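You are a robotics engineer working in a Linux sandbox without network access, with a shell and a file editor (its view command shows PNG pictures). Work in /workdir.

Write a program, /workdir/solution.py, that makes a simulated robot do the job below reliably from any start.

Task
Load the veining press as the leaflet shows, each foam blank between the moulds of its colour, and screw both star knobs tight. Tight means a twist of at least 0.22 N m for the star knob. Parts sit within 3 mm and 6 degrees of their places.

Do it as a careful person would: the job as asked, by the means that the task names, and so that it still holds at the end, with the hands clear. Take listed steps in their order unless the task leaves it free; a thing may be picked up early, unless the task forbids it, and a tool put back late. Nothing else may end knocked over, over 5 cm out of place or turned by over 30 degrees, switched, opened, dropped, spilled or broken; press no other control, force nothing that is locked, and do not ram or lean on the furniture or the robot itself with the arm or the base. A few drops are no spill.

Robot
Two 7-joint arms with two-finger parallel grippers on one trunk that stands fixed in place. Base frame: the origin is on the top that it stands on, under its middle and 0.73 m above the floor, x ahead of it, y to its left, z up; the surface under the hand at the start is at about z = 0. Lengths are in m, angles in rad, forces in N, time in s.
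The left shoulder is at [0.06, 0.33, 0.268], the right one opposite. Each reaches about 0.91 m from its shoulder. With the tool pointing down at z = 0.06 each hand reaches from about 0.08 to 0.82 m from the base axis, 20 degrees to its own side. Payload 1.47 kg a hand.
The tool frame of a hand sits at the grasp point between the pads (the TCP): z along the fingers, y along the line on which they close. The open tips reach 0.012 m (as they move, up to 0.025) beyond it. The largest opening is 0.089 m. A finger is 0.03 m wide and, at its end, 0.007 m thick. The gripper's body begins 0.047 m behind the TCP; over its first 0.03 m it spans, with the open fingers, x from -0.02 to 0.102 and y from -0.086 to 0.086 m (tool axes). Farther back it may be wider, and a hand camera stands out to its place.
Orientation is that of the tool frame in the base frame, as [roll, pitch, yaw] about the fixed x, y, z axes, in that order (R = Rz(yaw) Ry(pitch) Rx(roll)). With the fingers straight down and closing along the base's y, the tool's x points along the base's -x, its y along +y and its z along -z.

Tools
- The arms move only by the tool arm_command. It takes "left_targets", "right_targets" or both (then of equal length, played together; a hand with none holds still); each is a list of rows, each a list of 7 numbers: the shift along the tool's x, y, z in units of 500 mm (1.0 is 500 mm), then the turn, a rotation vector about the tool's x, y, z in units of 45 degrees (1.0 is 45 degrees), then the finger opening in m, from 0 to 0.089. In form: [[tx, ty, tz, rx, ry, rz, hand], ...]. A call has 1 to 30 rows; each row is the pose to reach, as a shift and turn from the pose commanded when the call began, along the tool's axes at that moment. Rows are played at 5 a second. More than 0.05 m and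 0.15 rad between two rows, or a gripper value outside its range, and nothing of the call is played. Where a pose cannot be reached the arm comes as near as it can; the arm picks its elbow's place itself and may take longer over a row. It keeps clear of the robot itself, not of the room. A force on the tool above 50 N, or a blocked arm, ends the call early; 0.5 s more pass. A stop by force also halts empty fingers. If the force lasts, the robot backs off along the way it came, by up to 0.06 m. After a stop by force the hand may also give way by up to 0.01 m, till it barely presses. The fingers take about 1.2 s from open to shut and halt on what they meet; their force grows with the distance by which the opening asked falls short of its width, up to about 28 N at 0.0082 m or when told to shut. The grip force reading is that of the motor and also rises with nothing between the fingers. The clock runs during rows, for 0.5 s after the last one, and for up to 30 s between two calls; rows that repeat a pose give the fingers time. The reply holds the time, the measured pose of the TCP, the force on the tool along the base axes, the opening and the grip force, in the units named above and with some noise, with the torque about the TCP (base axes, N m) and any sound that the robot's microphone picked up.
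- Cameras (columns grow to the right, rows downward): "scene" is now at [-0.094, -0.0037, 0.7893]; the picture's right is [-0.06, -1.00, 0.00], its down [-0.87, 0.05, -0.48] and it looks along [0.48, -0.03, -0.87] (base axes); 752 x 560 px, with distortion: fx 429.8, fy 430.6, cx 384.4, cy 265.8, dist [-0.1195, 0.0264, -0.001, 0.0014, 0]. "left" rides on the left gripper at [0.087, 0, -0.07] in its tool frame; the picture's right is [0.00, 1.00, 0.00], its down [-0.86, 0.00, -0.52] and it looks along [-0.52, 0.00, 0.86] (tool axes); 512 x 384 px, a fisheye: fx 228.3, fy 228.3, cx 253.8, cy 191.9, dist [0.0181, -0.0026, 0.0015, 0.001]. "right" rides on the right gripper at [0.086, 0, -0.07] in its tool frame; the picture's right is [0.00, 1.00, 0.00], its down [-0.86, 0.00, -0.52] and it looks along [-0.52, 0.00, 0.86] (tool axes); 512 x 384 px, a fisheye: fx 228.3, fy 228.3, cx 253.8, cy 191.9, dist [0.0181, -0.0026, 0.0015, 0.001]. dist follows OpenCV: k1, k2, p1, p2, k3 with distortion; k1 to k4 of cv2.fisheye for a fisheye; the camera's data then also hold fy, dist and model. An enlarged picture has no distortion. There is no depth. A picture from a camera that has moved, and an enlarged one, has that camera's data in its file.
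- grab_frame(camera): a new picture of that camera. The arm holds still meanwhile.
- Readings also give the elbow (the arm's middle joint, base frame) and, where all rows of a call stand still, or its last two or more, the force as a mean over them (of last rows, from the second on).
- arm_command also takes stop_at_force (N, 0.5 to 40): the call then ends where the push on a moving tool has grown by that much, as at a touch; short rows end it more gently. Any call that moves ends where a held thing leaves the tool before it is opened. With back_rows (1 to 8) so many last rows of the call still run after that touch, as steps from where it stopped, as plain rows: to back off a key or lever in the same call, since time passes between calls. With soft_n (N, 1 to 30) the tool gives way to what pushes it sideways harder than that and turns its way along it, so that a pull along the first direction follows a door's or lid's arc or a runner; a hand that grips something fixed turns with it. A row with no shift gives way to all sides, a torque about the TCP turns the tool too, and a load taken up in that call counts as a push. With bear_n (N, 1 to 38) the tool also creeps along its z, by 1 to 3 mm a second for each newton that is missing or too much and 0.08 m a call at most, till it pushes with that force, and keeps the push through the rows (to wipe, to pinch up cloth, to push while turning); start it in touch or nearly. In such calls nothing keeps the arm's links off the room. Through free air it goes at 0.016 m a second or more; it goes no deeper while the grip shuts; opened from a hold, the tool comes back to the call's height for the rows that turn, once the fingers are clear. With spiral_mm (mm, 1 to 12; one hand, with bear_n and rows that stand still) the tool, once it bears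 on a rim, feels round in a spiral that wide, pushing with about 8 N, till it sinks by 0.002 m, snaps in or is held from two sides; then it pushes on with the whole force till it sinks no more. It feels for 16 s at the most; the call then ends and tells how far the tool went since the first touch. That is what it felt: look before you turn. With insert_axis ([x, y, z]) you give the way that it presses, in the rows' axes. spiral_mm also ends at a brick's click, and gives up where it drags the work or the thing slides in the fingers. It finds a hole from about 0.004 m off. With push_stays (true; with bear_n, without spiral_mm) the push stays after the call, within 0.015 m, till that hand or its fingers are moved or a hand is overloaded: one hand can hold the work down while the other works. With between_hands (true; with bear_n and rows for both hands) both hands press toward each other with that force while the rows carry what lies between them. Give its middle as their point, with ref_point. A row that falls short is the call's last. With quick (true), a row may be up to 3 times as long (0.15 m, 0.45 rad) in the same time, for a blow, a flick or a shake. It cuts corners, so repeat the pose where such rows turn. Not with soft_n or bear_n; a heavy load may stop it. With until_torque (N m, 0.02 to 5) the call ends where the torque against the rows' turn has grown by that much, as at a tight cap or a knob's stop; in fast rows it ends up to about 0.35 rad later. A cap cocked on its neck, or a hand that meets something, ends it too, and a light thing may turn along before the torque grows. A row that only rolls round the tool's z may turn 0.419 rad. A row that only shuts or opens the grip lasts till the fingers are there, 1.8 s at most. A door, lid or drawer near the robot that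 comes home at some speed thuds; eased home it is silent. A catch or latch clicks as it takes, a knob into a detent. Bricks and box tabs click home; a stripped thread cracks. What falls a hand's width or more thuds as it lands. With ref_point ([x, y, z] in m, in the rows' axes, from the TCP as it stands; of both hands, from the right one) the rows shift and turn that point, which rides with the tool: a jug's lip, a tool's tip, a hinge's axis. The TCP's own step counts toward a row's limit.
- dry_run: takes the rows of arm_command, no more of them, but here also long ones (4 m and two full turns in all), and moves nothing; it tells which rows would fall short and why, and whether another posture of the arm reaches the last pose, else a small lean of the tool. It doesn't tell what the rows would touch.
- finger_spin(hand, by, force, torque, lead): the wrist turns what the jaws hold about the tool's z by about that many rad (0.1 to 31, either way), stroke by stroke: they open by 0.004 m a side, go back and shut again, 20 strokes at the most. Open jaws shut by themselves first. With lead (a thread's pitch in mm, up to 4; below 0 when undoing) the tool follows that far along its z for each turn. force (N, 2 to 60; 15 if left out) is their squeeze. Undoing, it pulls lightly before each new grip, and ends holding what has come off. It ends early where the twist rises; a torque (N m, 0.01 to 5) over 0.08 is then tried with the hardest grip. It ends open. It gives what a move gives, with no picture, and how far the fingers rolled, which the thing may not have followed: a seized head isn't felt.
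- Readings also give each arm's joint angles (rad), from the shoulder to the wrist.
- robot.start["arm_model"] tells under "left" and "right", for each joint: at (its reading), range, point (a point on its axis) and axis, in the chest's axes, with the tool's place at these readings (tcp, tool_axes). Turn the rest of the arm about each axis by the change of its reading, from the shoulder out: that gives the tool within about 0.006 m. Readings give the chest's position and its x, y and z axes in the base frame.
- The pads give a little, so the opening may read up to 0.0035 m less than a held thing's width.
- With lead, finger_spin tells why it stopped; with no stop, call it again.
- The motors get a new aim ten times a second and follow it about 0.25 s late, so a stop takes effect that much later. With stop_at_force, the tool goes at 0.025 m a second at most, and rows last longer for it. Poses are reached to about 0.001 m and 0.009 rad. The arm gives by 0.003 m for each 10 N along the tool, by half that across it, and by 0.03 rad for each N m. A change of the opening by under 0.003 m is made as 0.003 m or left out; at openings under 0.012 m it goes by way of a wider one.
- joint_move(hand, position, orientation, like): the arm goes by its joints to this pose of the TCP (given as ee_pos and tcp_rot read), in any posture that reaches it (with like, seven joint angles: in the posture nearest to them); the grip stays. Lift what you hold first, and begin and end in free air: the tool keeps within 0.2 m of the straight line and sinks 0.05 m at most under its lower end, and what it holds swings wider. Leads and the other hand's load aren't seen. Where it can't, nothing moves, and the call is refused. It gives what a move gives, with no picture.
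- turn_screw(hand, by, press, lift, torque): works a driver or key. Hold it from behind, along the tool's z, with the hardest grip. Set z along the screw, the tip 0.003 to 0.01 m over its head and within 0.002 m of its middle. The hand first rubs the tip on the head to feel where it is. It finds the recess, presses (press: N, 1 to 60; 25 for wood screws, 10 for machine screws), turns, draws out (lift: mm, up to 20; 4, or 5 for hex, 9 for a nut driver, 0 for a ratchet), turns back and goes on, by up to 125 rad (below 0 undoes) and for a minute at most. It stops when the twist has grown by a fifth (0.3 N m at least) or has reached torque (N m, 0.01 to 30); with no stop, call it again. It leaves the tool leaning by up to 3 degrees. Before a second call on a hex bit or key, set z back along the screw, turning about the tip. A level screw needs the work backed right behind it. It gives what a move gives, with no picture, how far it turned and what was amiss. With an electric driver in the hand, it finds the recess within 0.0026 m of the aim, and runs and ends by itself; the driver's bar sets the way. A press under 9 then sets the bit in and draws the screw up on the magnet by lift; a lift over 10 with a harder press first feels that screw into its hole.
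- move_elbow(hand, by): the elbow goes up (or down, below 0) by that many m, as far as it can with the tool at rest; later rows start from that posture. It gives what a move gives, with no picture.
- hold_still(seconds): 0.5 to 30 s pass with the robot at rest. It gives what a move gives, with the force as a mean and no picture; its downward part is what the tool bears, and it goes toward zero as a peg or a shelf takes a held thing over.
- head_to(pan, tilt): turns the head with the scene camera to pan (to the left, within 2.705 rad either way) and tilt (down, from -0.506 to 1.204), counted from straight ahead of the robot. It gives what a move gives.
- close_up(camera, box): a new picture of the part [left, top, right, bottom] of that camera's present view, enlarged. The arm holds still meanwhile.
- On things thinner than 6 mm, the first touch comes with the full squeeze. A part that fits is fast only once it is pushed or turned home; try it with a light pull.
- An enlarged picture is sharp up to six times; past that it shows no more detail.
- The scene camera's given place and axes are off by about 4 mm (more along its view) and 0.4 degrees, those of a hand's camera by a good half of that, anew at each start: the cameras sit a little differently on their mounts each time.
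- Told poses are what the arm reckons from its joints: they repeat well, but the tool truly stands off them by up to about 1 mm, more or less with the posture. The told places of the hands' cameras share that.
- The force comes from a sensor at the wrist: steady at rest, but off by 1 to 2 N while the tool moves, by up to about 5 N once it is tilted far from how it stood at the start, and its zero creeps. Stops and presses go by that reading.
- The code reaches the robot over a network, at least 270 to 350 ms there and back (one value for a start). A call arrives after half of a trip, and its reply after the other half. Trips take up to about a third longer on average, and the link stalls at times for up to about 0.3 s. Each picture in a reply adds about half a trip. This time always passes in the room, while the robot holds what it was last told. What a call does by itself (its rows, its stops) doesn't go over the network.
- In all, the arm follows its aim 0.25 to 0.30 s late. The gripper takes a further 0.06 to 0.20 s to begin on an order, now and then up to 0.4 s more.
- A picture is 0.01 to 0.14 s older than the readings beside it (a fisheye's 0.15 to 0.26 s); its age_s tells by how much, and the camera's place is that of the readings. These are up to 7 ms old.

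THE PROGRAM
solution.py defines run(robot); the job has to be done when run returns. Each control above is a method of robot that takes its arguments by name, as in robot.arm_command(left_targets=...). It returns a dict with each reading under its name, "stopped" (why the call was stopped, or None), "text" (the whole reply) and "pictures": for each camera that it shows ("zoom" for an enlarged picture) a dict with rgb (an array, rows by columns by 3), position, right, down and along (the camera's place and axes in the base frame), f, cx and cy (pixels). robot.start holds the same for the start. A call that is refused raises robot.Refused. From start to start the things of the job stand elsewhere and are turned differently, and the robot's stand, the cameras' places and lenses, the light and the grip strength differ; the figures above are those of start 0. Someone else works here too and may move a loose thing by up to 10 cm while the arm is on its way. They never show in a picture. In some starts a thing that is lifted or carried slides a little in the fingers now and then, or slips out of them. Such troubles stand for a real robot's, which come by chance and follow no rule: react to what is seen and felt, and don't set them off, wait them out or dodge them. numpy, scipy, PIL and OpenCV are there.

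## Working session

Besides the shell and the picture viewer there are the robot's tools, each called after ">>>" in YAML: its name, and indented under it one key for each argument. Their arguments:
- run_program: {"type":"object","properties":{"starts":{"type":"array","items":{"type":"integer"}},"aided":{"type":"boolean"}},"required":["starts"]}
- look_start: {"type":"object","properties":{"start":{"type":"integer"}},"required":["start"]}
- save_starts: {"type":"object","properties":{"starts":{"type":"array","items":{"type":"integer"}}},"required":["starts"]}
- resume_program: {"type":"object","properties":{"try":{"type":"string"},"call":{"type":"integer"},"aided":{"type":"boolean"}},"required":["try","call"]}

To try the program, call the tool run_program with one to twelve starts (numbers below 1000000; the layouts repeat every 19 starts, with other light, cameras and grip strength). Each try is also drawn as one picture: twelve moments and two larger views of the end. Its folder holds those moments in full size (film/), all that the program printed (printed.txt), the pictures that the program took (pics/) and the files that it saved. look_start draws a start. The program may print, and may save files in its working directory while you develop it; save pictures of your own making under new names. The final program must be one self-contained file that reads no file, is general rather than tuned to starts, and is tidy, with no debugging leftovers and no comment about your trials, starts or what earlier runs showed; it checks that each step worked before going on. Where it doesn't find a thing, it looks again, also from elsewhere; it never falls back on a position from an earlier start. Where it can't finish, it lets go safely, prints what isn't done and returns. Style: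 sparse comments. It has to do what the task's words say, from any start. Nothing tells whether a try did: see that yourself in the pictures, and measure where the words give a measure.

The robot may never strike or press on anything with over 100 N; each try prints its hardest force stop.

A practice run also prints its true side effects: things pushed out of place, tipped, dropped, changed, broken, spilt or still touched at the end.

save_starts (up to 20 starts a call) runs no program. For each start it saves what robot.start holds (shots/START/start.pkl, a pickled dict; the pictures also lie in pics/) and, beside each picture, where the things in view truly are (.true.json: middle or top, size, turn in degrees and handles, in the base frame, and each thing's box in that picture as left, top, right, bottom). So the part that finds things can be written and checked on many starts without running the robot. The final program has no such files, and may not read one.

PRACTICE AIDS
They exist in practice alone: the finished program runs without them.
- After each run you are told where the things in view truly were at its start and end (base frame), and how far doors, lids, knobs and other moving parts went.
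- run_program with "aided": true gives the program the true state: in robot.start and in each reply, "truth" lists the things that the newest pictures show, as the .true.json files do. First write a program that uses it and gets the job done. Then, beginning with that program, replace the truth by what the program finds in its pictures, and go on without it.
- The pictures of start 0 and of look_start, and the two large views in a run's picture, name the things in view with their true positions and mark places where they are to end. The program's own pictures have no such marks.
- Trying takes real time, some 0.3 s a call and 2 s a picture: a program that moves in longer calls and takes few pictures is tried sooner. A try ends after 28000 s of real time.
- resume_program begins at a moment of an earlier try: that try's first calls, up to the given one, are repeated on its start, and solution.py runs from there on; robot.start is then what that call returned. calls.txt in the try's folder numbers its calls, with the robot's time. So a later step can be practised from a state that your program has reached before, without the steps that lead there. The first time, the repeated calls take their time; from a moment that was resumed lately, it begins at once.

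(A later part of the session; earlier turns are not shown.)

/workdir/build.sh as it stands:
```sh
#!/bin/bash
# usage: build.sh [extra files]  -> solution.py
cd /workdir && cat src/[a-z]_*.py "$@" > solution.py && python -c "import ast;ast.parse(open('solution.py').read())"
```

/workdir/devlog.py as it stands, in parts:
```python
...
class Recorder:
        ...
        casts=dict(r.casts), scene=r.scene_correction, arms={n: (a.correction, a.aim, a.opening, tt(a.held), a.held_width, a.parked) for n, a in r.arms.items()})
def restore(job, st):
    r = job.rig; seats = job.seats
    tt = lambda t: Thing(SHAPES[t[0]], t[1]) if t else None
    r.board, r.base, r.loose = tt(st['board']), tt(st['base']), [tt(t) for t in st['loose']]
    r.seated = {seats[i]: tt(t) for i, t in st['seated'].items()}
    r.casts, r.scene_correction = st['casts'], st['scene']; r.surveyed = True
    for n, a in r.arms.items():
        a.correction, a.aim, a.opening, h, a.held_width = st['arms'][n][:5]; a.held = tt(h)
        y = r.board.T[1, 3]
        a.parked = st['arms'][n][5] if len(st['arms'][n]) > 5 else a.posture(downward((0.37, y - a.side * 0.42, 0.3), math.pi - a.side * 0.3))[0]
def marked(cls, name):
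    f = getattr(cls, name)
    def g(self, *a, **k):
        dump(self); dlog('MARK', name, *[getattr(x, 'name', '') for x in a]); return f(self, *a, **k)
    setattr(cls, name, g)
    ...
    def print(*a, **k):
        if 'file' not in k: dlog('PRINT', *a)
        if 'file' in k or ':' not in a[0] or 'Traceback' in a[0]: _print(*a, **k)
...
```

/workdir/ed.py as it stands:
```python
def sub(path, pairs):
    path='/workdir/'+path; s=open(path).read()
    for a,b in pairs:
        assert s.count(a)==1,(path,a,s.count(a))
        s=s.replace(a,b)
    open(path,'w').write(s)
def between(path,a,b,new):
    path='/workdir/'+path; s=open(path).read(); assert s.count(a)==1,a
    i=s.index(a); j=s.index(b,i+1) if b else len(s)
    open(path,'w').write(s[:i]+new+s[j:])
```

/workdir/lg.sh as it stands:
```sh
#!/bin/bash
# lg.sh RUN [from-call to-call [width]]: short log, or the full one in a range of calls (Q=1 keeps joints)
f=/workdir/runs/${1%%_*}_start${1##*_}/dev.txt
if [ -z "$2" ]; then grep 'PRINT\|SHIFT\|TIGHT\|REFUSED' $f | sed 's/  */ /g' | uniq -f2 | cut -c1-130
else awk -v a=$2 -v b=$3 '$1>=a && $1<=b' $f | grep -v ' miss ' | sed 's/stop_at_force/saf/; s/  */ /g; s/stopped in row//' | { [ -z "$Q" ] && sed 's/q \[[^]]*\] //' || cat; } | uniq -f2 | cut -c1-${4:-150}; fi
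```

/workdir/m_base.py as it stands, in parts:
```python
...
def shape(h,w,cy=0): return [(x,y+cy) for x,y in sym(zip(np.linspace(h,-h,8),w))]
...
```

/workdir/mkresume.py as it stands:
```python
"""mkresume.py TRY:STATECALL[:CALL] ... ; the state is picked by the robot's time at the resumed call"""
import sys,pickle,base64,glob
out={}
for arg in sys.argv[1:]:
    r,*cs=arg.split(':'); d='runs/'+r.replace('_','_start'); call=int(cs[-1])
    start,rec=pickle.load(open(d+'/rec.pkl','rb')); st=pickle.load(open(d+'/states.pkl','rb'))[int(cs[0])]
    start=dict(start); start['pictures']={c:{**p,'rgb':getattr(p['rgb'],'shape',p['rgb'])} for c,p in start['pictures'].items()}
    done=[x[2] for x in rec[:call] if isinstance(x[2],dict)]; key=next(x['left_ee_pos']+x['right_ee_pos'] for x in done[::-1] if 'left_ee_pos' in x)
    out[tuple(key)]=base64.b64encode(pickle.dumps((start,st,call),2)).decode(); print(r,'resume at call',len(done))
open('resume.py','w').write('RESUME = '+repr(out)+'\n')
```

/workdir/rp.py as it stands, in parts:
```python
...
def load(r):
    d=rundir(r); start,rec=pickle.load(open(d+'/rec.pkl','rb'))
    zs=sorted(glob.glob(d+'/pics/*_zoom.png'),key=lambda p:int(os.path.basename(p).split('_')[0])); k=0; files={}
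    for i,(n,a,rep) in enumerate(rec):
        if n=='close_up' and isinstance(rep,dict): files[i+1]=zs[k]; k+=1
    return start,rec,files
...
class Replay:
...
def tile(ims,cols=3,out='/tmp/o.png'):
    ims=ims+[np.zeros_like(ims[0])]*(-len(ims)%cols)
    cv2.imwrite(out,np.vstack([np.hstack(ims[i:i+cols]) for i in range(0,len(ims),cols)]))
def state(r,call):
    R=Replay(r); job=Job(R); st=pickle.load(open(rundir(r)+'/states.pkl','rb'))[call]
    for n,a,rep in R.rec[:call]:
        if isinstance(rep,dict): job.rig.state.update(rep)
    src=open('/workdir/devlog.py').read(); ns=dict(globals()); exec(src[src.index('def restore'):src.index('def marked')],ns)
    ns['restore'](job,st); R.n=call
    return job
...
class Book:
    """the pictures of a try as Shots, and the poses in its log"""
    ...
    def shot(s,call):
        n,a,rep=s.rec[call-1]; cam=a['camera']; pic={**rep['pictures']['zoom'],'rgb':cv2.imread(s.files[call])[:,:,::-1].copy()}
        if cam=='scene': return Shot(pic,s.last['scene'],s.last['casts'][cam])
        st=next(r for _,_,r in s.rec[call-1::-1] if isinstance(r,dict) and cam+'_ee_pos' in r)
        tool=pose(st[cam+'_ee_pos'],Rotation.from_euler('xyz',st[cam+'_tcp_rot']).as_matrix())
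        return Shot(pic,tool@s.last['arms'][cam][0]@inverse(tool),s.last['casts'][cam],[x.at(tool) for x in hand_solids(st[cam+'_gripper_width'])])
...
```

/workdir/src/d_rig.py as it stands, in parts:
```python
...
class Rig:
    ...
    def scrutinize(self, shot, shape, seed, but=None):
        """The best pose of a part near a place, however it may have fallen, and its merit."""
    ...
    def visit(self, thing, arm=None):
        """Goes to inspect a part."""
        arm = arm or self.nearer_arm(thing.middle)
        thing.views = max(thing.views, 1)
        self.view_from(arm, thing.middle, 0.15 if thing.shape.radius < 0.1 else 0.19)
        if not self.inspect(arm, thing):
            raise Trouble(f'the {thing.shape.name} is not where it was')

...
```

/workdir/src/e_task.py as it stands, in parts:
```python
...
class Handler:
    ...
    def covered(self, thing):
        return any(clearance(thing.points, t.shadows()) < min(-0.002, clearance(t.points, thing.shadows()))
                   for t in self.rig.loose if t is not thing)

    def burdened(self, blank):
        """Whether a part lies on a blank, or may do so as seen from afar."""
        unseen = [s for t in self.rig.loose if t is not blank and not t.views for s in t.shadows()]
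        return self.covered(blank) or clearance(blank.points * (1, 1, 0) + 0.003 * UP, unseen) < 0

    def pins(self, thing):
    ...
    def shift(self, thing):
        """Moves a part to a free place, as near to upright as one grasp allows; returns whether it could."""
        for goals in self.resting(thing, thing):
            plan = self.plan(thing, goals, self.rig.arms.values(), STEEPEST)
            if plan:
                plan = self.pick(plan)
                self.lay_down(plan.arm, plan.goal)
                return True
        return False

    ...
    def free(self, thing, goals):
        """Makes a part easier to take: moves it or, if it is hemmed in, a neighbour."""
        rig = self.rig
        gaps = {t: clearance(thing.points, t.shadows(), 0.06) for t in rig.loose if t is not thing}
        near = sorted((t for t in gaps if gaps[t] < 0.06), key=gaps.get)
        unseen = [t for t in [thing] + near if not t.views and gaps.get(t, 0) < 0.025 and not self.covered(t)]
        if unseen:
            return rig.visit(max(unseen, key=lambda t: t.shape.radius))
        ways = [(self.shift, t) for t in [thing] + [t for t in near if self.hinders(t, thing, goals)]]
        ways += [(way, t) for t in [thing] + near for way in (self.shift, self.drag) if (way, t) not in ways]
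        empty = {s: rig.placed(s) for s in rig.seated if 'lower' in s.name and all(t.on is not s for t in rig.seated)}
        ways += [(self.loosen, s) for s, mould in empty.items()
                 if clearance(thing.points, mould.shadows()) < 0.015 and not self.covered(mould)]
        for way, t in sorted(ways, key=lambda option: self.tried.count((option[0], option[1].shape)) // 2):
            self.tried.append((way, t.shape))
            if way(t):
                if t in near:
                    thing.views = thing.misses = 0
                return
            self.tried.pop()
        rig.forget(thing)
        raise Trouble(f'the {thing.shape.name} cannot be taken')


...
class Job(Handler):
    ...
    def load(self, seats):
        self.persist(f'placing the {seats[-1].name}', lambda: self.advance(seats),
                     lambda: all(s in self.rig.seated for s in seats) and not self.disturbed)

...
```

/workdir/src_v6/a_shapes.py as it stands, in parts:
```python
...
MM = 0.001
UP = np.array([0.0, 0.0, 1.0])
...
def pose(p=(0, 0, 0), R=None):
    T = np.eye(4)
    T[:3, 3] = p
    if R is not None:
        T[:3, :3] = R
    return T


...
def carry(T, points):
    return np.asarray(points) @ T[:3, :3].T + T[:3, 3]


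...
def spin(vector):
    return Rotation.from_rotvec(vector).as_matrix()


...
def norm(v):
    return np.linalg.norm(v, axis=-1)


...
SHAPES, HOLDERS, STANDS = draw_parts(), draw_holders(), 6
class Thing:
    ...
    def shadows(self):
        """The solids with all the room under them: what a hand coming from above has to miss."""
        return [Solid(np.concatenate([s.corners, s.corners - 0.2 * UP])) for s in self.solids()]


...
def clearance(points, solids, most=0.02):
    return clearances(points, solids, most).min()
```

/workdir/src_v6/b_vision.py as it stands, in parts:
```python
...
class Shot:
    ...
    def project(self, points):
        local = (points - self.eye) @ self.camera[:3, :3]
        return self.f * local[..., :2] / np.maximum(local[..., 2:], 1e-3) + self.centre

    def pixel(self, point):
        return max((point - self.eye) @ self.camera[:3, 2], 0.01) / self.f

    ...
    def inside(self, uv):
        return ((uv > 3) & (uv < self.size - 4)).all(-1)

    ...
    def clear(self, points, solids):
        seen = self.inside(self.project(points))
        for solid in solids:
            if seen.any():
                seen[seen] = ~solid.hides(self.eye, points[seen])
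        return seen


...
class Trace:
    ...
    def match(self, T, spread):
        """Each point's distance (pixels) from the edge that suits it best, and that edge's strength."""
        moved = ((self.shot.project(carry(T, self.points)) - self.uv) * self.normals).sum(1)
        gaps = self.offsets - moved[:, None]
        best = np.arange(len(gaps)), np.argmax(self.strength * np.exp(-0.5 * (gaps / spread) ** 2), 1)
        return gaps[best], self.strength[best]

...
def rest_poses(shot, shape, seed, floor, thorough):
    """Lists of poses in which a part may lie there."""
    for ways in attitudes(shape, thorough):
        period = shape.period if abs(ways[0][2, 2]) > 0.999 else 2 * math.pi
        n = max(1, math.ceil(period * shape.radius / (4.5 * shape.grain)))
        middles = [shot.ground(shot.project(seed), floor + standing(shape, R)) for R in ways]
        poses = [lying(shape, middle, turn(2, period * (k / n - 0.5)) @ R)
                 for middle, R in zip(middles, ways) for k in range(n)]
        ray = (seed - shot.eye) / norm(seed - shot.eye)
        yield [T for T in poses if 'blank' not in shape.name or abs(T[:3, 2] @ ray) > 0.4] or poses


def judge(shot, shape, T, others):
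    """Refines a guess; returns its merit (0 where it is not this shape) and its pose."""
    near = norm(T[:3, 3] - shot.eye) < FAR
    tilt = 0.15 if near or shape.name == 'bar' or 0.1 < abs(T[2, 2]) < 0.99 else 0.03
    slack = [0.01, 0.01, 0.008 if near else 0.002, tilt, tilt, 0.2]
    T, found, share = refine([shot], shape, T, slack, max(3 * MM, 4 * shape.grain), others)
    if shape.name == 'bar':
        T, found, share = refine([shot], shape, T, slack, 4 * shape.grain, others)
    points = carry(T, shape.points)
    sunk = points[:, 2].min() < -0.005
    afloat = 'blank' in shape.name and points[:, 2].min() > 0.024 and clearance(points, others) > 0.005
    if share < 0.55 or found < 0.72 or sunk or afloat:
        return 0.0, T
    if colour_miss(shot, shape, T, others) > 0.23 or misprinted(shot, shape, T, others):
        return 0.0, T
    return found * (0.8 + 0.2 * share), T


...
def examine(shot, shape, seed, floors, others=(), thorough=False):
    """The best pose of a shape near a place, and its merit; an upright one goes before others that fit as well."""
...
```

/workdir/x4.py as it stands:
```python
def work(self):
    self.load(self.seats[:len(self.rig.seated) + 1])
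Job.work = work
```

>>> resume_program:
  try: "038_start160"
  call: 101

```text
start 160: the program ran to its end; ended at 1698 s after 339 calls; force stops 0; side effects: none; picture: runs/042_start160/film.png
truly, at the start (base frame, m): lower leaf mould middle [0.239, 0.455, 0.015], turned -90.0 degrees; leaf blank middle [0.239, 0.29, 0.017], turned -90.0 degrees; upper leaf mould middle [0.239, 0.37, 0.016], turned -90.0 degrees; stop sleeve middle [0.202, 0.067, 0.022], turned 49.0 degrees; thick washer middle [0.239, -0.155, 0.017], turned -90.0 degrees; lower petal mould middle [0.339, 0.455, 0.015], turned -90.0 degrees; petal blank middle [0.341, 0.287, 0.017], turned -93.0 degrees; upper petal mould middle [0.339, 0.37, 0.016], turned -90.0 degrees; stop sleeve middle [0.459, -0.182, 0.022], turned -84.0 degrees; thick washer middle [0.339, -0.155, 0.017], turned -90.0 degrees; press bar middle [0.383, 0.209, 0.023], turned -84.0 degrees; star knob middle [0.239, -0.257, 0.016], turned -139.0 degrees; star knob middle [0.339, -0.24, 0.016], turned -90.0 degrees; press leaflet middle [0.6, 0.104, 0.133], turned -91.0 degrees; press project board middle [0.324, 0.1, 0.009], turned -90.0 degrees; press base middle [0.284, 0.1, 0.046], turned -90.0 degrees
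truly, at the end (base frame, m): lower leaf mould middle [0.284, 0.137, 0.027], turned -90.0 degrees; leaf blank middle [0.284, 0.137, 0.03], turned -90.0 degrees; upper leaf mould middle [0.239, 0.37, 0.016], turned -90.0 degrees; stop sleeve middle [0.202, 0.067, 0.022], turned 49.0 degrees; thick washer middle [0.239, -0.155, 0.017], turned -90.0 degrees; lower petal mould middle [0.284, 0.062, 0.027], turned -90.0 degrees; petal blank middle [0.353, 0.285, 0.029], turned -89.0 degrees; upper petal mould middle [0.39, 0.461, 0.016], turned 1.0 degrees; stop sleeve middle [0.459, -0.182, 0.022], turned -84.0 degrees; thick washer middle [0.339, -0.155, 0.017], turned -90.0 degrees; press bar middle [0.386, 0.21, 0.018], turned -88.0 degrees; star knob middle [0.239, -0.257, 0.016], turned -139.0 degrees; star knob middle [0.339, -0.24, 0.016], turned -90.0 degrees
Gave up placing the petal blank
calls 440 time 1698.0 cpu 1034
```

```bash
cd /workdir; ./lg.sh 039_116; ./lg.sh 039_116 280 310 130 | grep -v 'veins\|gather\|MARK' | head -24; echo; ./lg.sh 040_116 262 269 130 | grep arm_c; echo == 041; ./lg.sh 041_160 31 47 130 | grep -v 'veins\|arm_c' | head -30; echo == 042; ./lg.sh 042_160 | head -14; grep -a 'scrutinize' runs/042_start160/dev.txt | grep -v '0.0 False' | sed 's/  */ /g' | head -12
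```

```text
 290 538.4 PRINT placing the bar: the bar is stuck on a stud
 314 608.7 SHIFT bar True
 320 613.7 SHIFT audit 8
 341 664.4 PRINT Not done: placing the washer, placing the washer, placing the knob, placing the knob, tightening a knob, tighteni
 280 520.0 . joint l [260.9 -61.7 190.6] F [-0.3, -0.1, 0.1] Mz 0.0 w 0.024 0.1 
 281 520.0 inspect bar True [283.88 -49.53 68.72] r[ 21.43 -250.16 -3121.64]
 282 523.5 . joint l [282.9 51.9 139.8] F [-0.9, 0.1, 0.1] Mz 0.01 w 0.024 0.1 
 283 525.4 . arm_c l 1 [283. 51.8 139.6] F [-0.9, 0.0, 0.0] Mz 0.01 w 0.0659 0.1 
 284 525.4 inspect bar True [283.54 -49.62 68.75] r[ 29.28 -247.2 -3122.91]
 285 527.4 . arm_c l 2 [282. 50.6 119. ] F [-0.2, 0.2, -0.1] Mz 0.0 w 0.0659 0.0 
 286 532.4 . arm_c l 18 {'saf': 5} [282. 51. 77.2] F [-0.6, 0.1, 0.3] Mz 0.01 w 0.0659 0.0 
 287 534.1 . arm_c l 1 [281.6 50.7 77.3] F [-2.8, -0.5, 0.5] Mz -0.02 w 0.0521 27.9 
 288 535.4 . arm_c l 4 {'saf': 10} [282.1 51. 77.4] F [-1.6, 0.5, 0.5] Mz -0.08 w 0.0521 28.2  1 (left hand): the force on the too
 289 536.7 . arm_c l 1 [282.2 51. 77.4] F [-0.3, 0.0, 0.3] Mz 0.0 w 0.0591 0.1 
 290 538.4 . arm_c l 4 [282.2 51. 135.7] F [-0.6, -0.6, 0.2] Mz 0.01 w 0.0591 0.1 
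 290 538.4 PRINT placing the bar: the bar is stuck on a stud
 291 540.1 . joint l [273.5 -68.1 170.1] F [-0.2, -0.2, 0.5] Mz -0.01 w 0.0591 0.2 
 292 540.1 base [283.95 -50.28 6.08] r[0. 0. 6.59]
 292 540.1 SEAT bar None
 293 542.9 . joint l [272.2 -68.3 180. ] F [-0.5, 0.0, 0.4] Mz -0.01 w 0.0591 0.1 
 294 542.9 scrutinize bar 0.0 False
 295 557.7 . joint l [370.2 367.7 299.9] F [-0.2, -0.1, 0.1] Mz 0.01 w 0.0591 0.1 
 298 557.7 scrutinize bar 0.0 False
 298 557.7 scrutinize bar 0.98 [284.9 -49.67 66.57] r[-152.17 -17.23 11.04]
 299 575.0 . joint l [261.3 -62.1 190. ] F [-0.3, 0.4, 0.4] Mz 0.0 w 0.0591 0.1 
 300 575.0 inspect bar True [284.51 -49.18 68.85] r[-156.32 -8.79 5.74]
 301 579.0 . joint l [283.7 51. 136.1] F [-0.6, -0.3, 0.1] Mz 0.01 w 0.0591 0.2 
 302 580.3 . arm_c l 1 [283.6 50.7 136.1] F [-0.5, -0.2, 0.0] Mz 0.01 w 0.0664 0.0 

 263 471.3 . arm_c r 5 [283.8 -50.7 137.5] F [0.0, 0.1, -0.9] Mz 0.01 w 0.0521 27.7 
 264 474.8 . arm_c r 11 {'saf': 4} [284. -50.3 106.2] F [-0.1, 0.4, -0.7] Mz 0.01 w 0.0521 28.0 
 265 477.7 . arm_c r 7 {'saf': 5} [284.3 -49.8 77.4] F [-1.2, 0.5, 2.7] Mz -0.02 w 0.0521 27.8 
 266 479.2 . arm_c r 1 [284. -50.1 76.2] F [-0.2, 0.1, 0.3] Mz 0.01 w 0.0591 0.0 
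 267 480.9 . arm_c r 4 [284. -50.4 133.4] F [-0.3, 0.2, -0.1] Mz 0.02 w 0.0591 0.1 
== 041
 31 0.0 MARK advance 
 32 70.7 . joint l [353.3 292.1 150.1] F [-0.2, -0.1, 0.2] Mz 0.0 w 0.0889 0.0 
 33 70.7 gather missing []
 34 70.7 scrutinize petal blank 0.84 [341.18 285.83 13.9 ] r[ 76.42 -0.82 -52.31]
 34 70.7 inspect petal blank True [341.03 285.4 15.97] r[ 0. 0. -54.63]
 34 70.7 MARK advance 
 34 70.7 SHIFT petal blank False
 34 70.7 SHIFT bar False
 35 79.0 . joint l [354.2 292.6 150.1] F [-0.4, 0.0, 0.0] Mz 0.0 w 0.0889 0.1 
 36 79.0 gather missing []
 37 79.0 inspect petal blank True [341.37 285.73 15.97] r[ 0. 0. -55.75]
 38 84.3 . joint l [337.4 285.8 130.1] F [-0.3, 0.1, -0.1] Mz 0.0 w 0.0889 0.0 
 43 104.7 SHIFT drag petal blank True
 43 104.7 MARK advance 
 43 104.7 SHIFT audit 0
 43 104.7 MARK advance 
 44 107.7 . joint l [239.6 453.1 134.8] F [0.0, -0.3, -0.1] Mz 0.0 w 0.0503 0.1 
 46 109.1 gather missing []
 47 109.1 inspect lower leaf mould True [238.68 453.26 5.38] r[-0. 0. -1.95]
== 042
 105 185.6 PRINT placing the petal blank: the petal blank is not where it was
 138 328.4 SHIFT audit 3
 141 331.8 SHIFT petal blank False
 155 363.9 SHIFT upper petal mould True
 158 365.6 PRINT placing the petal blank: the petal blank is not where it was
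 188 502.9 SHIFT bar False
 188 502.9 PRINT placing the petal blank: the petal blank is nowhere to be seen
 439 1681.0 PRINT Gave up placing the petal blank
 440 1698.0 PRINT Not done: placing the petal blank, placing the upper leaf mould, placing the upper petal mould, placing the slee
 107 189.5 scrutinize petal blank 0.72 [338.83 368.1 29.68] r[616.81 774.92 -48.58]
 111 206.9 scrutinize petal blank 0.72 [350.78 282.81 22.07] r[ 295.26 -1446.65 -853.68]
 111 206.9 scrutinize petal blank 0.73 [346.96 281.84 26.13] r[ -839.78 573.09 -2500.11]
 113 238.1 scrutinize petal blank 0.7 [339.25 368.7 22.84] r[-386.73 -631.23 -15.75]
 115 250.7 scrutinize petal blank 0.89 [339.55 369.1 24.84] r[-232.47 133.38 -28.44]
 115 250.7 scrutinize petal blank 0.64 [338.05 370.52 27.23] r[-672.43 -184.54 21.89]
 117 261.1 scrutinize petal blank 0.67 [294.22 57.3 27.46] r[ 117.13 -432.02 2067.77]
 164 386.8 scrutinize petal blank 0.72 [350.82 282.8 22.06] r[ 299.14 -1446.86 -854.51]
 164 386.8 scrutinize petal blank 0.72 [346.93 281.9 26.15] r[ -839.1 573.83 -2494.38]
 192 508.3 scrutinize petal blank 0.71 [350.79 282.77 22.07] r[ 297.37 -1449.97 -850.77]
 192 508.3 scrutinize petal blank 0.71 [347. 281.91 26.14] r[ -834.71 576.66 -2496.19]
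 220 638.4 scrutinize petal blank 0.73 [344.15 278.95 34.01] r[ 335.19 -1463.42 -916.65]
```

```bash
cd /workdir && grep -n 'def veins' -A32 src/b_vision.py; ./lg.sh 042_160 115 115 120 | head -20
```

```text
207:def veins(shot, points):
208-    """How strongly thin dark lines show between these points; below 0 for light ones."""
209-    light = shot.blurred(1)[0].mean(2)
210-    dips = cv2.GaussianBlur(light, (0, 0), 1.2 * MM / shot.pixel(points.mean(0))) - light
211-    mask = np.zeros(light.shape, np.uint8)
212-    cv2.fillConvexPoly(mask, cv2.convexHull(shot.project(points).round().astype(np.int32)), 1)
213-    if mask.sum() < 200:
214-        return np.nan
215-    low, middle, high = np.percentile(dips[mask > 0], (1, 50, 99))
216-    return (high + low - 2 * middle) / np.median(light[mask > 0])
217-
218-
219-def misprinted(shot, shape, T, others):
220-    """Whether the lines of a print or a cavity show on a blank, or those of its print fail to on an upper mould."""
221-    if shape.core is None or not shot.sees_top(T):
222-        return False
223-    core = carry(T, shape.core)
224-    if not shot.clear(core, shot.blockers + list(others)).all():
225-        return False
226-    lines = veins(shot, core)
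227-    return abs(lines) > 0.04 if 'blank' in shape.name else lines > -0.04 and shot.pixel(core[0]) < 0.4 * MM
228-
229-
230-def search(shot, shape, poses, span):
231-    """Slides each pose level by up to span; returns the best few, by how the edges' directions agree."""
232-    centre = carry(poses[0], shape.middle)
233-    pixel = shot.pixel(centre)
234-    scale = max(shape.grain / pixel, 1.0)
235-    slide = math.ceil(span / pixel / scale)
236-    half = math.ceil(1.4 * shape.radius / pixel / scale)
237-    origin = shot.project(centre)
238-    grid = np.arange(-half - slide, half + slide + 1) * scale
239-    at = (origin + np.stack(np.meshgrid(grid, grid), -1)).astype(np.float32)
 115 250.7 gather (['petal blank'],) missing ['petal blank']
 115 250.7 scrutinize petal blank 0.0 False
 115 250.7 veins -0.0705
 115 250.7 veins -0.0832
 115 250.7 veins -0.0896
 115 250.7 veins -0.073
 115 250.7 veins -0.0911
 115 250.7 veins -0.0887
 115 250.7 scrutinize petal blank 0.0 False
 115 250.7 veins -0.0705
 115 250.7 veins -0.0831
 115 250.7 veins -0.0896
 115 250.7 veins -0.0796
 115 250.7 veins -0.0887
 115 250.7 veins -0.0911
 115 250.7 scrutinize petal blank 0.0 False
 115 250.7 veins -0.0705
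 115 250.7 veins -0.0796
 115 250.7 veins -0.084
 115 250.7 veins -0.0911
```

```bash
cd /workdir && cat > t.py <<'E'
from ed import *
sub('src/b_vision.py',[("""    core = carry(T, shape.core)
    if not shot.clear(core, shot.blockers + list(others)).all():
""","""    core = carry(T, shape.core)
    others = [s for s in others if 'blank' not in shape.name or s.top > core[:, 2].max() + 0.004]
    if not shot.clear(core, shot.blockers + others).all():
""")])
sub('src/e_task.py',[
("""        unseen = [t for t in [thing] + near if not t.views and gaps.get(t, 0) < 0.025 and not self.covered(t)]
""","""        unseen = [t for t in [thing] + near if gaps.get(t, 0) < 0.025 and self.unseen(t)]
"""),
("""    def burdened(self, blank):""","""    def unseen(self, thing):
        \"\"\"Whether a part is known only from afar, and would show from close by.\"\"\"
        return not thing.views and (thing.shape.name == 'bar' or not self.covered(thing))

    def burdened(self, blank):"""),
("""        unseen = [s for t in self.rig.loose if t is not blank and not t.views for s in t.shadows()]
        return self.covered(blank) or clearance(blank.points * (1, 1, 0) + 0.003 * UP, unseen) < 0
""","""        near = [t for t in self.rig.loose if t is not blank and clearance(blank.points * (1, 1, 0), t.shadows()) < 0]
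        return self.covered(blank) or any(map(self.unseen, near))
"""),
("""        \"\"\"Moves a part to a free place, as near to upright as one grasp allows; returns whether it could.\"\"\"
""","""        \"\"\"Moves a part to a free place, as near to upright as one grasp allows; returns whether it could.\"\"\"
        if self.unseen(thing):
            self.rig.visit(thing)
"""),
])
E
python t.py; ./build.sh && python lint.py; cat > t.py <<'E'
from rp import *
B=Book('038_160'); job=state('038_160',105); rig=job.rig
for c in (107,113,115):
    sh=B.shot(c); print(c, [round(rig.scrutinize(sh,SHAPES['petal blank'],np.array([.339+d,.3685,.02]))[0],2) for d in (0,.008)])
import glob,os
for d in sorted(glob.glob('runs/03[678]_start*')):
    st=pickle.load(open(d+'/states.pkl','rb')); r=d[5:8]+'_'+d.split('start')[1]; job=state(r,min(st))
    b=[t.shape.name for t in job.rig.loose if 'blank' in t.shape.name and job.burdened(t)]
    if b: print(r,int(r[4:])%19,b)
E
python t.py; sed -n 1,25p ev.py
```

```text
unused def run
107 [0.0, 0.0]
113 [0.0, np.float64(0.73)]
115 [0.0, 0.0]
037_103 8 ['petal blank']
038_122 8 ['petal blank']
038_141 8 ['petal blank']
038_160 8 ['petal blank']
038_179 8 ['petal blank']
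"""ev.py RUN...: compact events for blanks, poses relative to the base"""
from rp import *
import re
for r in sys.argv[1:]:
    b=Book(r); base=b.states[min(b.states)]['base'][1]; out=[]; last=''; on=False; shown=''
    for l in b.lines:
        c=l.split()[0]
        m=re.match(r' *(\d+) +[\d.]+ base \[([^]]*)\] r\[([^]]*)\]',l)
        if m: base=pose(np.array(m[2].split(),float)*MM,spin(np.array(m[3].split(),float)*MM))
        m=re.match(r' *(\d+) +[\d.]+ inspect (\w+) blank True \[([^]]*)\] r\[([^]]*)\]',l)
        if m:
            T=inverse(base)@pose(np.array(m[3].split(),float)*MM,spin(np.array(m[4].split(),float)*MM))
            last='(%.0f,%.0f,%.0f y%.0f t%.0f)'%(*T[:3,3]*1000,np.degrees(yaw_of(T)),np.degrees(np.arccos(min(1,T[2,2]))))
        e=None
        if 'DROP' in l: e='\n  '+c+'DROP'+l.split()[4][0]; on=True; last=''
        elif not on: continue
        elif 'picked' in l:
            m=re.search(r'picked (.*?) (left|right) .*lean (\S+) open (\S+)',l); e=('pick' if 'blank' in m[1] else 'PICK '+m[1])+('L' if float(m[4])>0.0495 else '')+m[3][1:3]
        elif 'missed' in l: e='miss'
        elif 'met something' in l: e='met'
        elif 'not where' in l: e='gone' if 'base' not in l else 'BASE'
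        elif 'not sit' in l: e='notsit'
        elif 'audit' in l: e='audit'+l.split()[-1]
        elif 'loosen' in l: e='LOOSEN'
        elif 'its pocket' in l: e='POCKET'
```

```bash
cd /workdir && python mkresume.py 038_160:31 038_160:101 && ./build.sh devlog.py resume.py x4.py
```

```text
038_160 resume at call 31
038_160 resume at call 101
```

>>> resume_program:
  try: "038_start160"
  call: 31

```text
start 160: the program ran to its end; ended at 147 s after 41 calls; force stops 0; side effects: none; picture: runs/043_start160/film.png
truly, at the start (base frame, m): lower leaf mould middle [0.239, 0.455, 0.015], turned -90.0 degrees; leaf blank middle [0.239, 0.29, 0.017], turned -90.0 degrees; upper leaf mould middle [0.239, 0.37, 0.016], turned -90.0 degrees; stop sleeve middle [0.202, 0.067, 0.022], turned 49.0 degrees; thick washer middle [0.239, -0.155, 0.017], turned -90.0 degrees; lower petal mould middle [0.339, 0.455, 0.015], turned -90.0 degrees; petal blank middle [0.341, 0.287, 0.017], turned -93.0 degrees; upper petal mould middle [0.339, 0.37, 0.016], turned -90.0 degrees; stop sleeve middle [0.459, -0.182, 0.022], turned -84.0 degrees; thick washer middle [0.339, -0.155, 0.017], turned -90.0 degrees; press bar middle [0.383, 0.209, 0.023], turned -84.0 degrees; star knob middle [0.239, -0.257, 0.016], turned -139.0 degrees; star knob middle [0.339, -0.24, 0.016], turned -90.0 degrees; press leaflet middle [0.6, 0.104, 0.133], turned -91.0 degrees; press project board middle [0.324, 0.1, 0.009], turned -90.0 degrees; press base middle [0.284, 0.1, 0.046], turned -90.0 degrees
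truly, at the end (base frame, m): lower leaf mould middle [0.285, 0.137, 0.027], turned -90.0 degrees; leaf blank middle [0.239, 0.29, 0.017], turned -90.0 degrees; upper leaf mould middle [0.239, 0.37, 0.016], turned -90.0 degrees; stop sleeve middle [0.202, 0.067, 0.022], turned 49.0 degrees; thick washer middle [0.239, -0.155, 0.017], turned -90.0 degrees; lower petal mould middle [0.339, 0.455, 0.015], turned -90.0 degrees; petal blank middle [0.342, 0.287, 0.017], turned -93.0 degrees; upper petal mould middle [0.339, 0.37, 0.016], turned -90.0 degrees; stop sleeve middle [0.459, -0.182, 0.022], turned -84.0 degrees; thick washer middle [0.339, -0.155, 0.017], turned -90.0 degrees; press bar middle [0.43, 0.341, 0.012], turned 90.0 degrees; star knob middle [0.239, -0.257, 0.016], turned -139.0 degrees; star knob middle [0.339, -0.24, 0.016], turned -90.0 degrees
calls 72 time 146.9 cpu 6
```

>>> resume_program:
  try: "038_start160"
  call: 101

```text
start 160: the program ran to its end; ended at 1620 s after 444 calls; force stops 0; side effects: none; picture: runs/044_start160/film.png
truly, at the start (base frame, m): lower leaf mould middle [0.239, 0.455, 0.015], turned -90.0 degrees; leaf blank middle [0.239, 0.29, 0.017], turned -90.0 degrees; upper leaf mould middle [0.239, 0.37, 0.016], turned -90.0 degrees; stop sleeve middle [0.202, 0.067, 0.022], turned 49.0 degrees; thick washer middle [0.239, -0.155, 0.017], turned -90.0 degrees; lower petal mould middle [0.339, 0.455, 0.015], turned -90.0 degrees; petal blank middle [0.341, 0.287, 0.017], turned -93.0 degrees; upper petal mould middle [0.339, 0.37, 0.016], turned -90.0 degrees; stop sleeve middle [0.459, -0.182, 0.022], turned -84.0 degrees; thick washer middle [0.339, -0.155, 0.017], turned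 -90.0 degrees; press bar middle [0.383, 0.209, 0.023], turned -84.0 degrees; star knob middle [0.239, -0.257, 0.016], turned -139.0 degrees; star knob middle [0.339, -0.24, 0.016], turned -90.0 degrees; press leaflet middle [0.6, 0.104, 0.133], turned -91.0 degrees; press project board middle [0.324, 0.1, 0.009], turned -90.0 degrees; press base middle [0.284, 0.1, 0.046], turned -90.0 degrees
truly, at the end (base frame, m): lower leaf mould middle [0.284, 0.137, 0.027], turned -90.0 degrees; leaf blank middle [0.284, 0.137, 0.03], turned -90.0 degrees; upper leaf mould middle [0.239, 0.37, 0.016], turned -90.0 degrees; stop sleeve middle [0.202, 0.067, 0.022], turned 49.0 degrees; thick washer middle [0.239, -0.155, 0.017], turned -90.0 degrees; lower petal mould middle [0.284, 0.062, 0.027], turned -90.0 degrees; petal blank middle [0.353, 0.285, 0.029], turned -89.0 degrees; upper petal mould middle [0.33, 0.54, 0.01], turned 120.0 degrees; stop sleeve middle [0.459, -0.182, 0.022], turned -84.0 degrees; thick washer middle [0.339, -0.155, 0.017], turned -90.0 degrees; press bar middle [0.431, 0.34, 0.012], turned -90.0 degrees; star knob middle [0.239, -0.257, 0.016], turned -139.0 degrees; star knob middle [0.339, -0.24, 0.016], turned -90.0 degrees
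Gave up placing the petal blank
calls 545 time 1619.8 cpu 844
```

```bash
cd /workdir; cp -r src src_v7; ./lg.sh 044_160 | head -24; grep -a 'scrutinize' runs/044_start160/dev.txt | grep -v '0.0 False' | sed 's/  */ /g' | cut -c1-100 | head -16; grep -n 'def attitudes' -A12 src/b_vision.py
```

```text
 108 190.6 PRINT placing the petal blank: the petal blank is not where it was
 135 308.7 SHIFT audit 3
 138 313.9 PRINT placing the petal blank: the petal blank is not where it was
 188 515.4 SHIFT bar True
 201 530.4 SHIFT audit 3
 204 533.4 PRINT placing the petal blank: the petal blank is not where it was
 237 689.4 SHIFT audit 3
 241 694.1 PRINT placing the petal blank: the petal blank is not where it was
 288 886.9 SHIFT upper petal mould True
 301 900.8 SHIFT audit 3
 304 904.0 PRINT placing the petal blank: the petal blank is not where it was
 323 960.9 SHIFT audit 3
 327 966.5 PRINT placing the petal blank: the petal blank is not where it was
 375 1145.2 SHIFT upper petal mould True
 388 1158.4 SHIFT audit 3
 391 1161.3 PRINT placing the petal blank: the petal blank is not where it was
 410 1210.1 SHIFT audit 3
 414 1215.9 PRINT placing the petal blank: the petal blank is not where it was
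 448 1329.7 SHIFT audit 3
 451 1332.7 PRINT placing the petal blank: the petal blank is not where it was
 498 1516.2 SHIFT upper petal mould True
 514 1533.7 SHIFT audit 3
 517 1536.8 PRINT placing the petal blank: the petal blank is not where it was
 539 1607.8 SHIFT audit 3
 115 210.8 scrutinize petal blank 0.77 [353.82 285.8 14.21] r[ -827.85 561.96 -2508.63]
 115 210.8 scrutinize petal blank 0.78 [351.19 283.13 22.1 ] r[ 339.25 -1445.81 -921.84]
 115 210.8 scrutinize petal blank 0.73 [353.88 286.03 14.25] r[ -816.92 571.57 -2487.22]
 115 210.8 scrutinize petal blank 0.71 [348.18 282.07 26.17] r[ -745.87 590.08 -2522.86]
 117 238.1 scrutinize petal blank 0.66 [321.65 355.5 18.15] r[ 619.92 426.56 -889.05]
 119 254.8 scrutinize petal blank 0.64 [355.12 282.84 21.12] r[ -318.95 1156.11 -1248.67]
 119 254.8 scrutinize petal blank 0.65 [355.09 282.8 21.04] r[ -321.9 1155.5 -1249.68]
 123 287.7 scrutinize petal blank 0.73 [355.07 284.95 22.48] r[-1776.92 348.85 -2033.04]
 123 287.7 scrutinize petal blank 0.96 [340.79 365.64 28.89] r[-38.49 -47.76 -31.81]
 144 322.3 scrutinize petal blank 0.71 [354.36 283.69 19.65] r[ -351.82 1192.99 -1023.04]
 144 322.3 scrutinize petal blank 0.67 [354.26 283.53 19.31] r[ -355.25 1194.15 -1024.29]
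 148 334.6 scrutinize petal blank 0.78 [353.87 285.82 14.2 ] r[ -821.8 565.68 -2508.71]
 148 334.6 scrutinize petal blank 0.78 [351.18 283.11 22.1 ] r[ 339.81 -1446.17 -923.88]
 148 334.6 scrutinize petal blank 0.71 [353.85 286.02 14.26] r[ -819.01 570.78 -2485.62]
 148 334.6 scrutinize petal blank 0.7 [353.85 286.01 14.26] r[ -819.83 570.49 -2487.24]
 150 367.8 scrutinize petal blank 0.73 [335.1 369.54 45.27] r[ 1032.82 774.37 -2063.18]
297:def attitudes(shape, thorough):
298-    """Lists of the ways up that a part may have: its rests first; thorough ones have it leaning in any way."""
299-    rests = [R for R in shape.rests if (R[2, 2] > -0.5 if shape.flip else thorough or R[2, 2] > 0.5)]
300-    yield from ([R] for R in rests)
301-    step = 0.18 if shape.radius > 0.1 else math.pi / 9
302-    steps = 2 if shape.radius > 0.1 else 4 if shape.flip else 8
303-    for leans in np.split(step * np.arange(1, steps + 1), (2, 6)) if thorough else ():
304-        counts = [max(1, round(1.2 * shape.period * math.sin(lean) / step)) for lean in leans]
305-        if counts:
306-            yield [turn(1, lean) @ turn(2, shape.period * k / n) for lean, n in zip(leans, counts) for k in range(n)]
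307-
308-
309-def rest_poses(shot, shape, seed, floor, thorough):
```

```bash
cd /workdir && ./build.sh && cat > t.py <<'E'
from rp import *
B=Book('044_160'); off=101
P=np.array([.353,.285,.029]); ims=[]
for k in sorted(B.files):
    c=k+off
    if 188<c<300 and len(ims)<12:
        try: sh=B.shot(k)
        except Exception as e: continue
        uv=sh.project(P)
        if not sh.inside(uv): continue
        h=int(0.04/sh.pixel(P)); im=cv2.imread(B.files[k]); ray=(P-sh.eye)/norm(P-sh.eye)
        if abs(ray[0])<0.2 and len(ims)>2: continue
        im=cv2.getRectSubPix(im,(2*h,2*h),tuple(map(float,uv))); im=cv2.resize(im,(280,280),interpolation=cv2.INTER_CUBIC)
        cv2.putText(im,'%d %.2f %.1f'%(c,ray[0],sh.pixel(P)*1000),(4,18),0,0.6,(0,255,255),2); ims.append(im)
tile(ims,4)
E
python t.py
```

```text
(no output)
```

View /tmp/o.png

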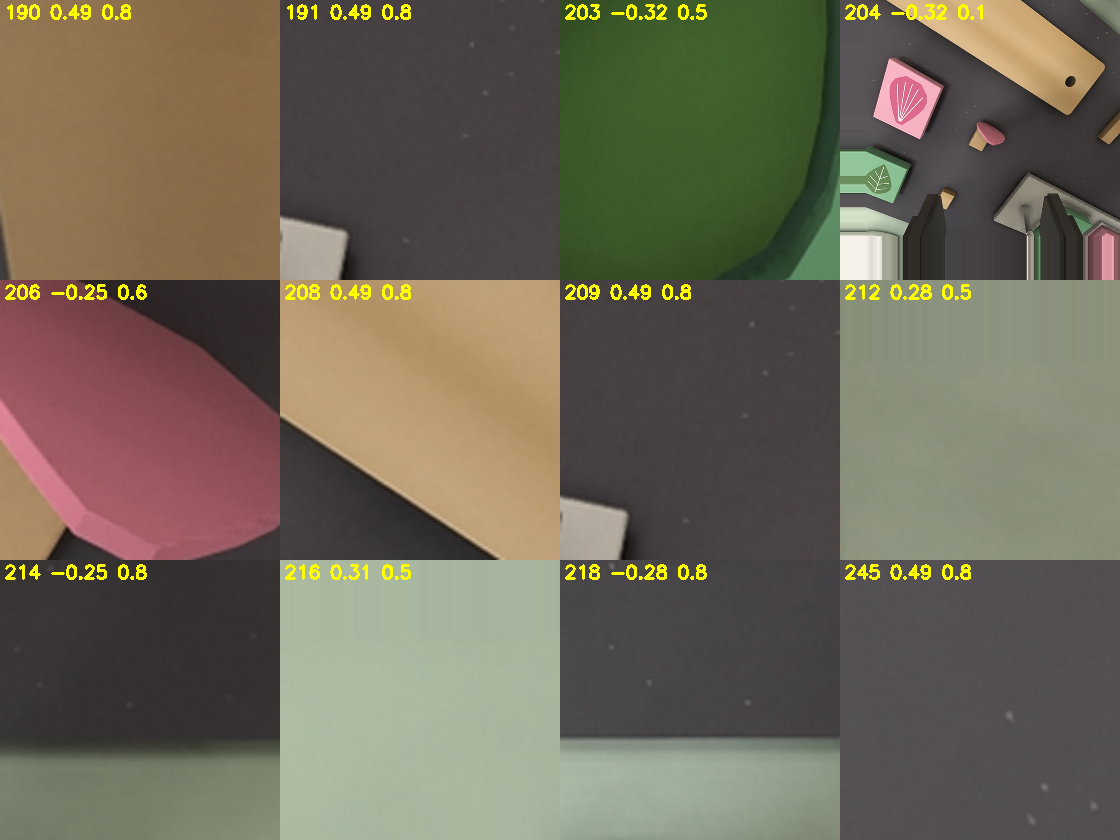

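```bash
cd /workdir && python - <<'E'
from ed import *
sub('rp.py',[("k=0; files={}","files={}; k=len(zs)-sum(n=='close_up' and isinstance(rep,dict) for n,a,rep in rec)")])
E
python t.py
```

```text
(no output)
```

View /tmp/o.png

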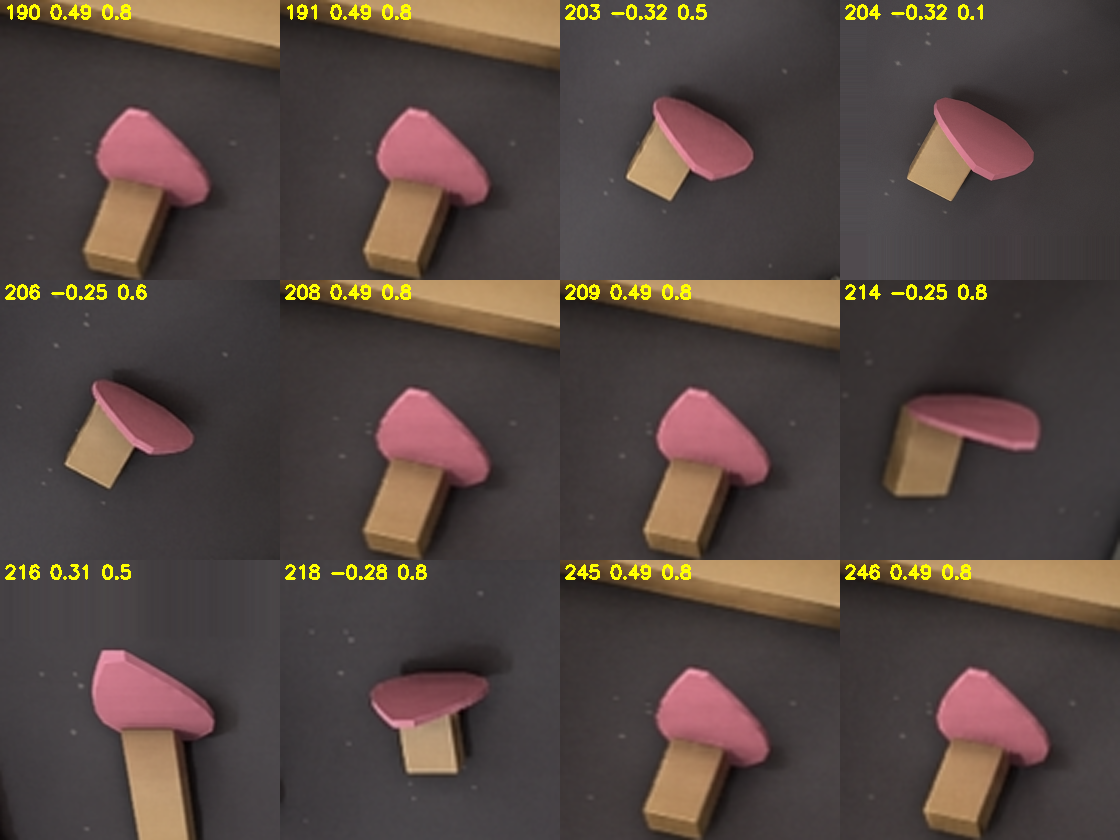

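```bash
cd /workdir && cat > t.py <<'E'
import rp,time
from rp import *
B=Book('044_160'); off=101
P=np.array([.353,.285,.029]); 
job=Job(Replay('038_160')); src=open('/workdir/devlog.py').read(); ns=dict(globals()); exec(src[src.index('def restore'):src.index('def marked')],ns)
ns['restore'](job,B.states[min(k for k in B.states if k>=201)]); rig=job.rig
rig.loose=[t for t in rig.loose if t.shape.name!='petal blank']
G=examine.__globals__; code=open('src/b_vision.py').read(); code=code[code.index('def attitudes'):code.index('def judge')]
for lim,step in ((0.4,'math.pi / 9'),(0.2,'math.pi / 9'),(0.2,'math.pi / 8')):
    exec(code.replace('> 0.4]','> %g]'%lim).replace('math.pi / 9',step),G); out=[]; t0=time.time()
    for c in (190,203,204,206,214,216,218):
        m,T=rig.scrutinize(B.shot(c-off),SHAPES['petal blank'],P)
        out.append('%d:%.2f'%(c,m)+(' (%.0f %.0f %.0f t%.0f)'%(*carry(T,SHAPES['petal blank'].middle)*1000,np.degrees(np.arccos(abs(T[2,2])))) if m else ''))
    print(lim,step,*out,'%.0fs'%(time.time()-t0))
E
python t.py
```

```text
0.4 math.pi / 9 190:0.83 (357 286 15 t37) 203:0.65 (351 282 21 t44) 204:0.00 206:0.00 214:0.65 (355 299 44 t85) 216:0.00 218:0.00 7s
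0.2 math.pi / 9 190:0.83 (357 286 15 t37) 203:0.82 (349 281 17 t55) 204:0.79 (348 280 17 t55) 206:0.86 (349 282 16 t60) 214:0.86 (349 277 18 t64) 216:0.71 (357 285 19 t57) 218:0.85 (350 286 19 t60) 7s
0.2 math.pi / 8 190:0.84 (350 282 26 t90) 203:0.93 (353 284 28 t90) 204:0.95 (353 284 28 t90) 206:0.92 (352 284 26 t90) 214:0.91 (355 288 34 t89) 216:0.87 (353 284 28 t90) 218:0.92 (353 284 27 t90) 7s
```

```bash
cd /workdir && python - <<'E'
from ed import *
sub('src/b_vision.py',[("""    step = 0.18 if shape.radius > 0.1 else math.pi / 9
    steps = 2 if shape.radius > 0.1 else 4 if shape.flip else 8
""","""    step, steps = math.pi / 9, 4 if shape.flip else 8
    if shape.name == 'bar' or 'blank' in shape.name:
        step, steps = (0.18, 2) if shape.name == 'bar' else (math.pi / 10, 5)
"""),("abs(T[:3, 2] @ ray) > 0.4]","abs(T[:3, 2] @ ray) > 0.2]")])
E
./build.sh; cat > t.py <<'E'
import rp,time,re
from rp import *
G=examine.__globals__
def use(d):
    code=open(d+'/b_vision.py').read(); exec(code[code.index('def attitudes'):code.index('def judge')],G)
src=open('/workdir/devlog.py').read(); ns=dict(globals()); exec(src[src.index('def restore'):src.index('def marked')],ns)
def fmt(m,T,sh): return '%.2f'%m+(' (%.0f %.0f %.0f t%.0f)'%(*carry(T,sh.middle)*1000,np.degrees(np.arccos(abs(T[2,2])))) if m else '')
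B=Book('044_160'); job=Job(Replay('038_160')); ns['restore'](job,B.states[min(k for k in B.states if k>=201)]); rig=job.rig
rig.loose=[t for t in rig.loose if t.shape.name!='petal blank']; sh=SHAPES['petal blank']
print(*[fmt(*rig.scrutinize(B.shot(c-101),sh,np.array([.353,.285,.029])),sh) for c in (190,203,204,206,214,216,218)])
n=0; tt=[0,0]
for d in sorted(glob.glob('runs/03[2678]_start*')):
    r=d[5:8]+'_'+d.split('start')[1]
    try: B=Book(r)
    except Exception: continue
    k=0
    for l in B.lines:
        m=re.match(r' *(\d+) +[\d.]+ cross (\w+ blank) \S+ (\S+) \[([^]]*)\] r\[([^]]*)\]',l)
        if not m or int(m[1]) not in B.files or float(m[3])<0.85: continue
        c=int(m[1]); sh=SHAPES[m[2]]; T=pose(np.array(m[4].split(),float)*MM,spin(np.array(m[5].split(),float)*MM))
        if abs(T[2,2])>0.9 or k>=2: continue
        k+=1; job=state(r,max(s for s in B.states if s<=c)); rig=job.rig; rig.loose=[t for t in rig.loose if t.shape is not sh]; out=[]
        for i,v in enumerate(('src_v7','src')):
            use(v); t0=time.time(); out.append(fmt(*rig.scrutinize(B.shot(c),sh,carry(T,sh.middle)),sh)); tt[i]+=time.time()-t0
        print(r,c,fmt(1,T,sh)[4:],'|',' | '.join(out))
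print(tt)
E
python t.py
```

```text
0.84 (350 282 26 t90) 0.93 (353 284 28 t90) 0.95 (353 284 28 t90) 0.92 (352 284 26 t90) 0.91 (355 288 34 t89) 0.86 (353 283 29 t90) 0.92 (353 284 27 t90)
032_81 145  (329 40 18 t26) | 0.90 (329 40 17 t29) | 0.90 (329 40 17 t29)
032_81 152  (331 40 18 t26) | 0.91 (331 40 16 t28) | 0.91 (331 40 16 t28)
032_82 134  (342 172 27 t44) | 0.92 (342 173 27 t44) | 0.92 (342 173 28 t45)
032_83 130  (283 63 15 t35) | 0.94 (285 63 11 t24) | 0.95 (283 63 15 t35)
032_83 136  (285 61 14 t35) | 0.94 (285 61 15 t35) | 0.94 (285 61 15 t35)
032_85 116  (376 -17 25 t50) | 0.92 (377 -17 24 t50) | 0.96 (377 -17 24 t50)
032_85 131  (376 -19 24 t49) | 0.90 (376 -19 23 t49) | 0.93 (376 -19 23 t50)
038_117 203  (389 77 14 t29) | 0.96 (389 77 15 t29) | 0.96 (389 77 15 t29)
[6.852352142333984, 8.19109058380127]
```

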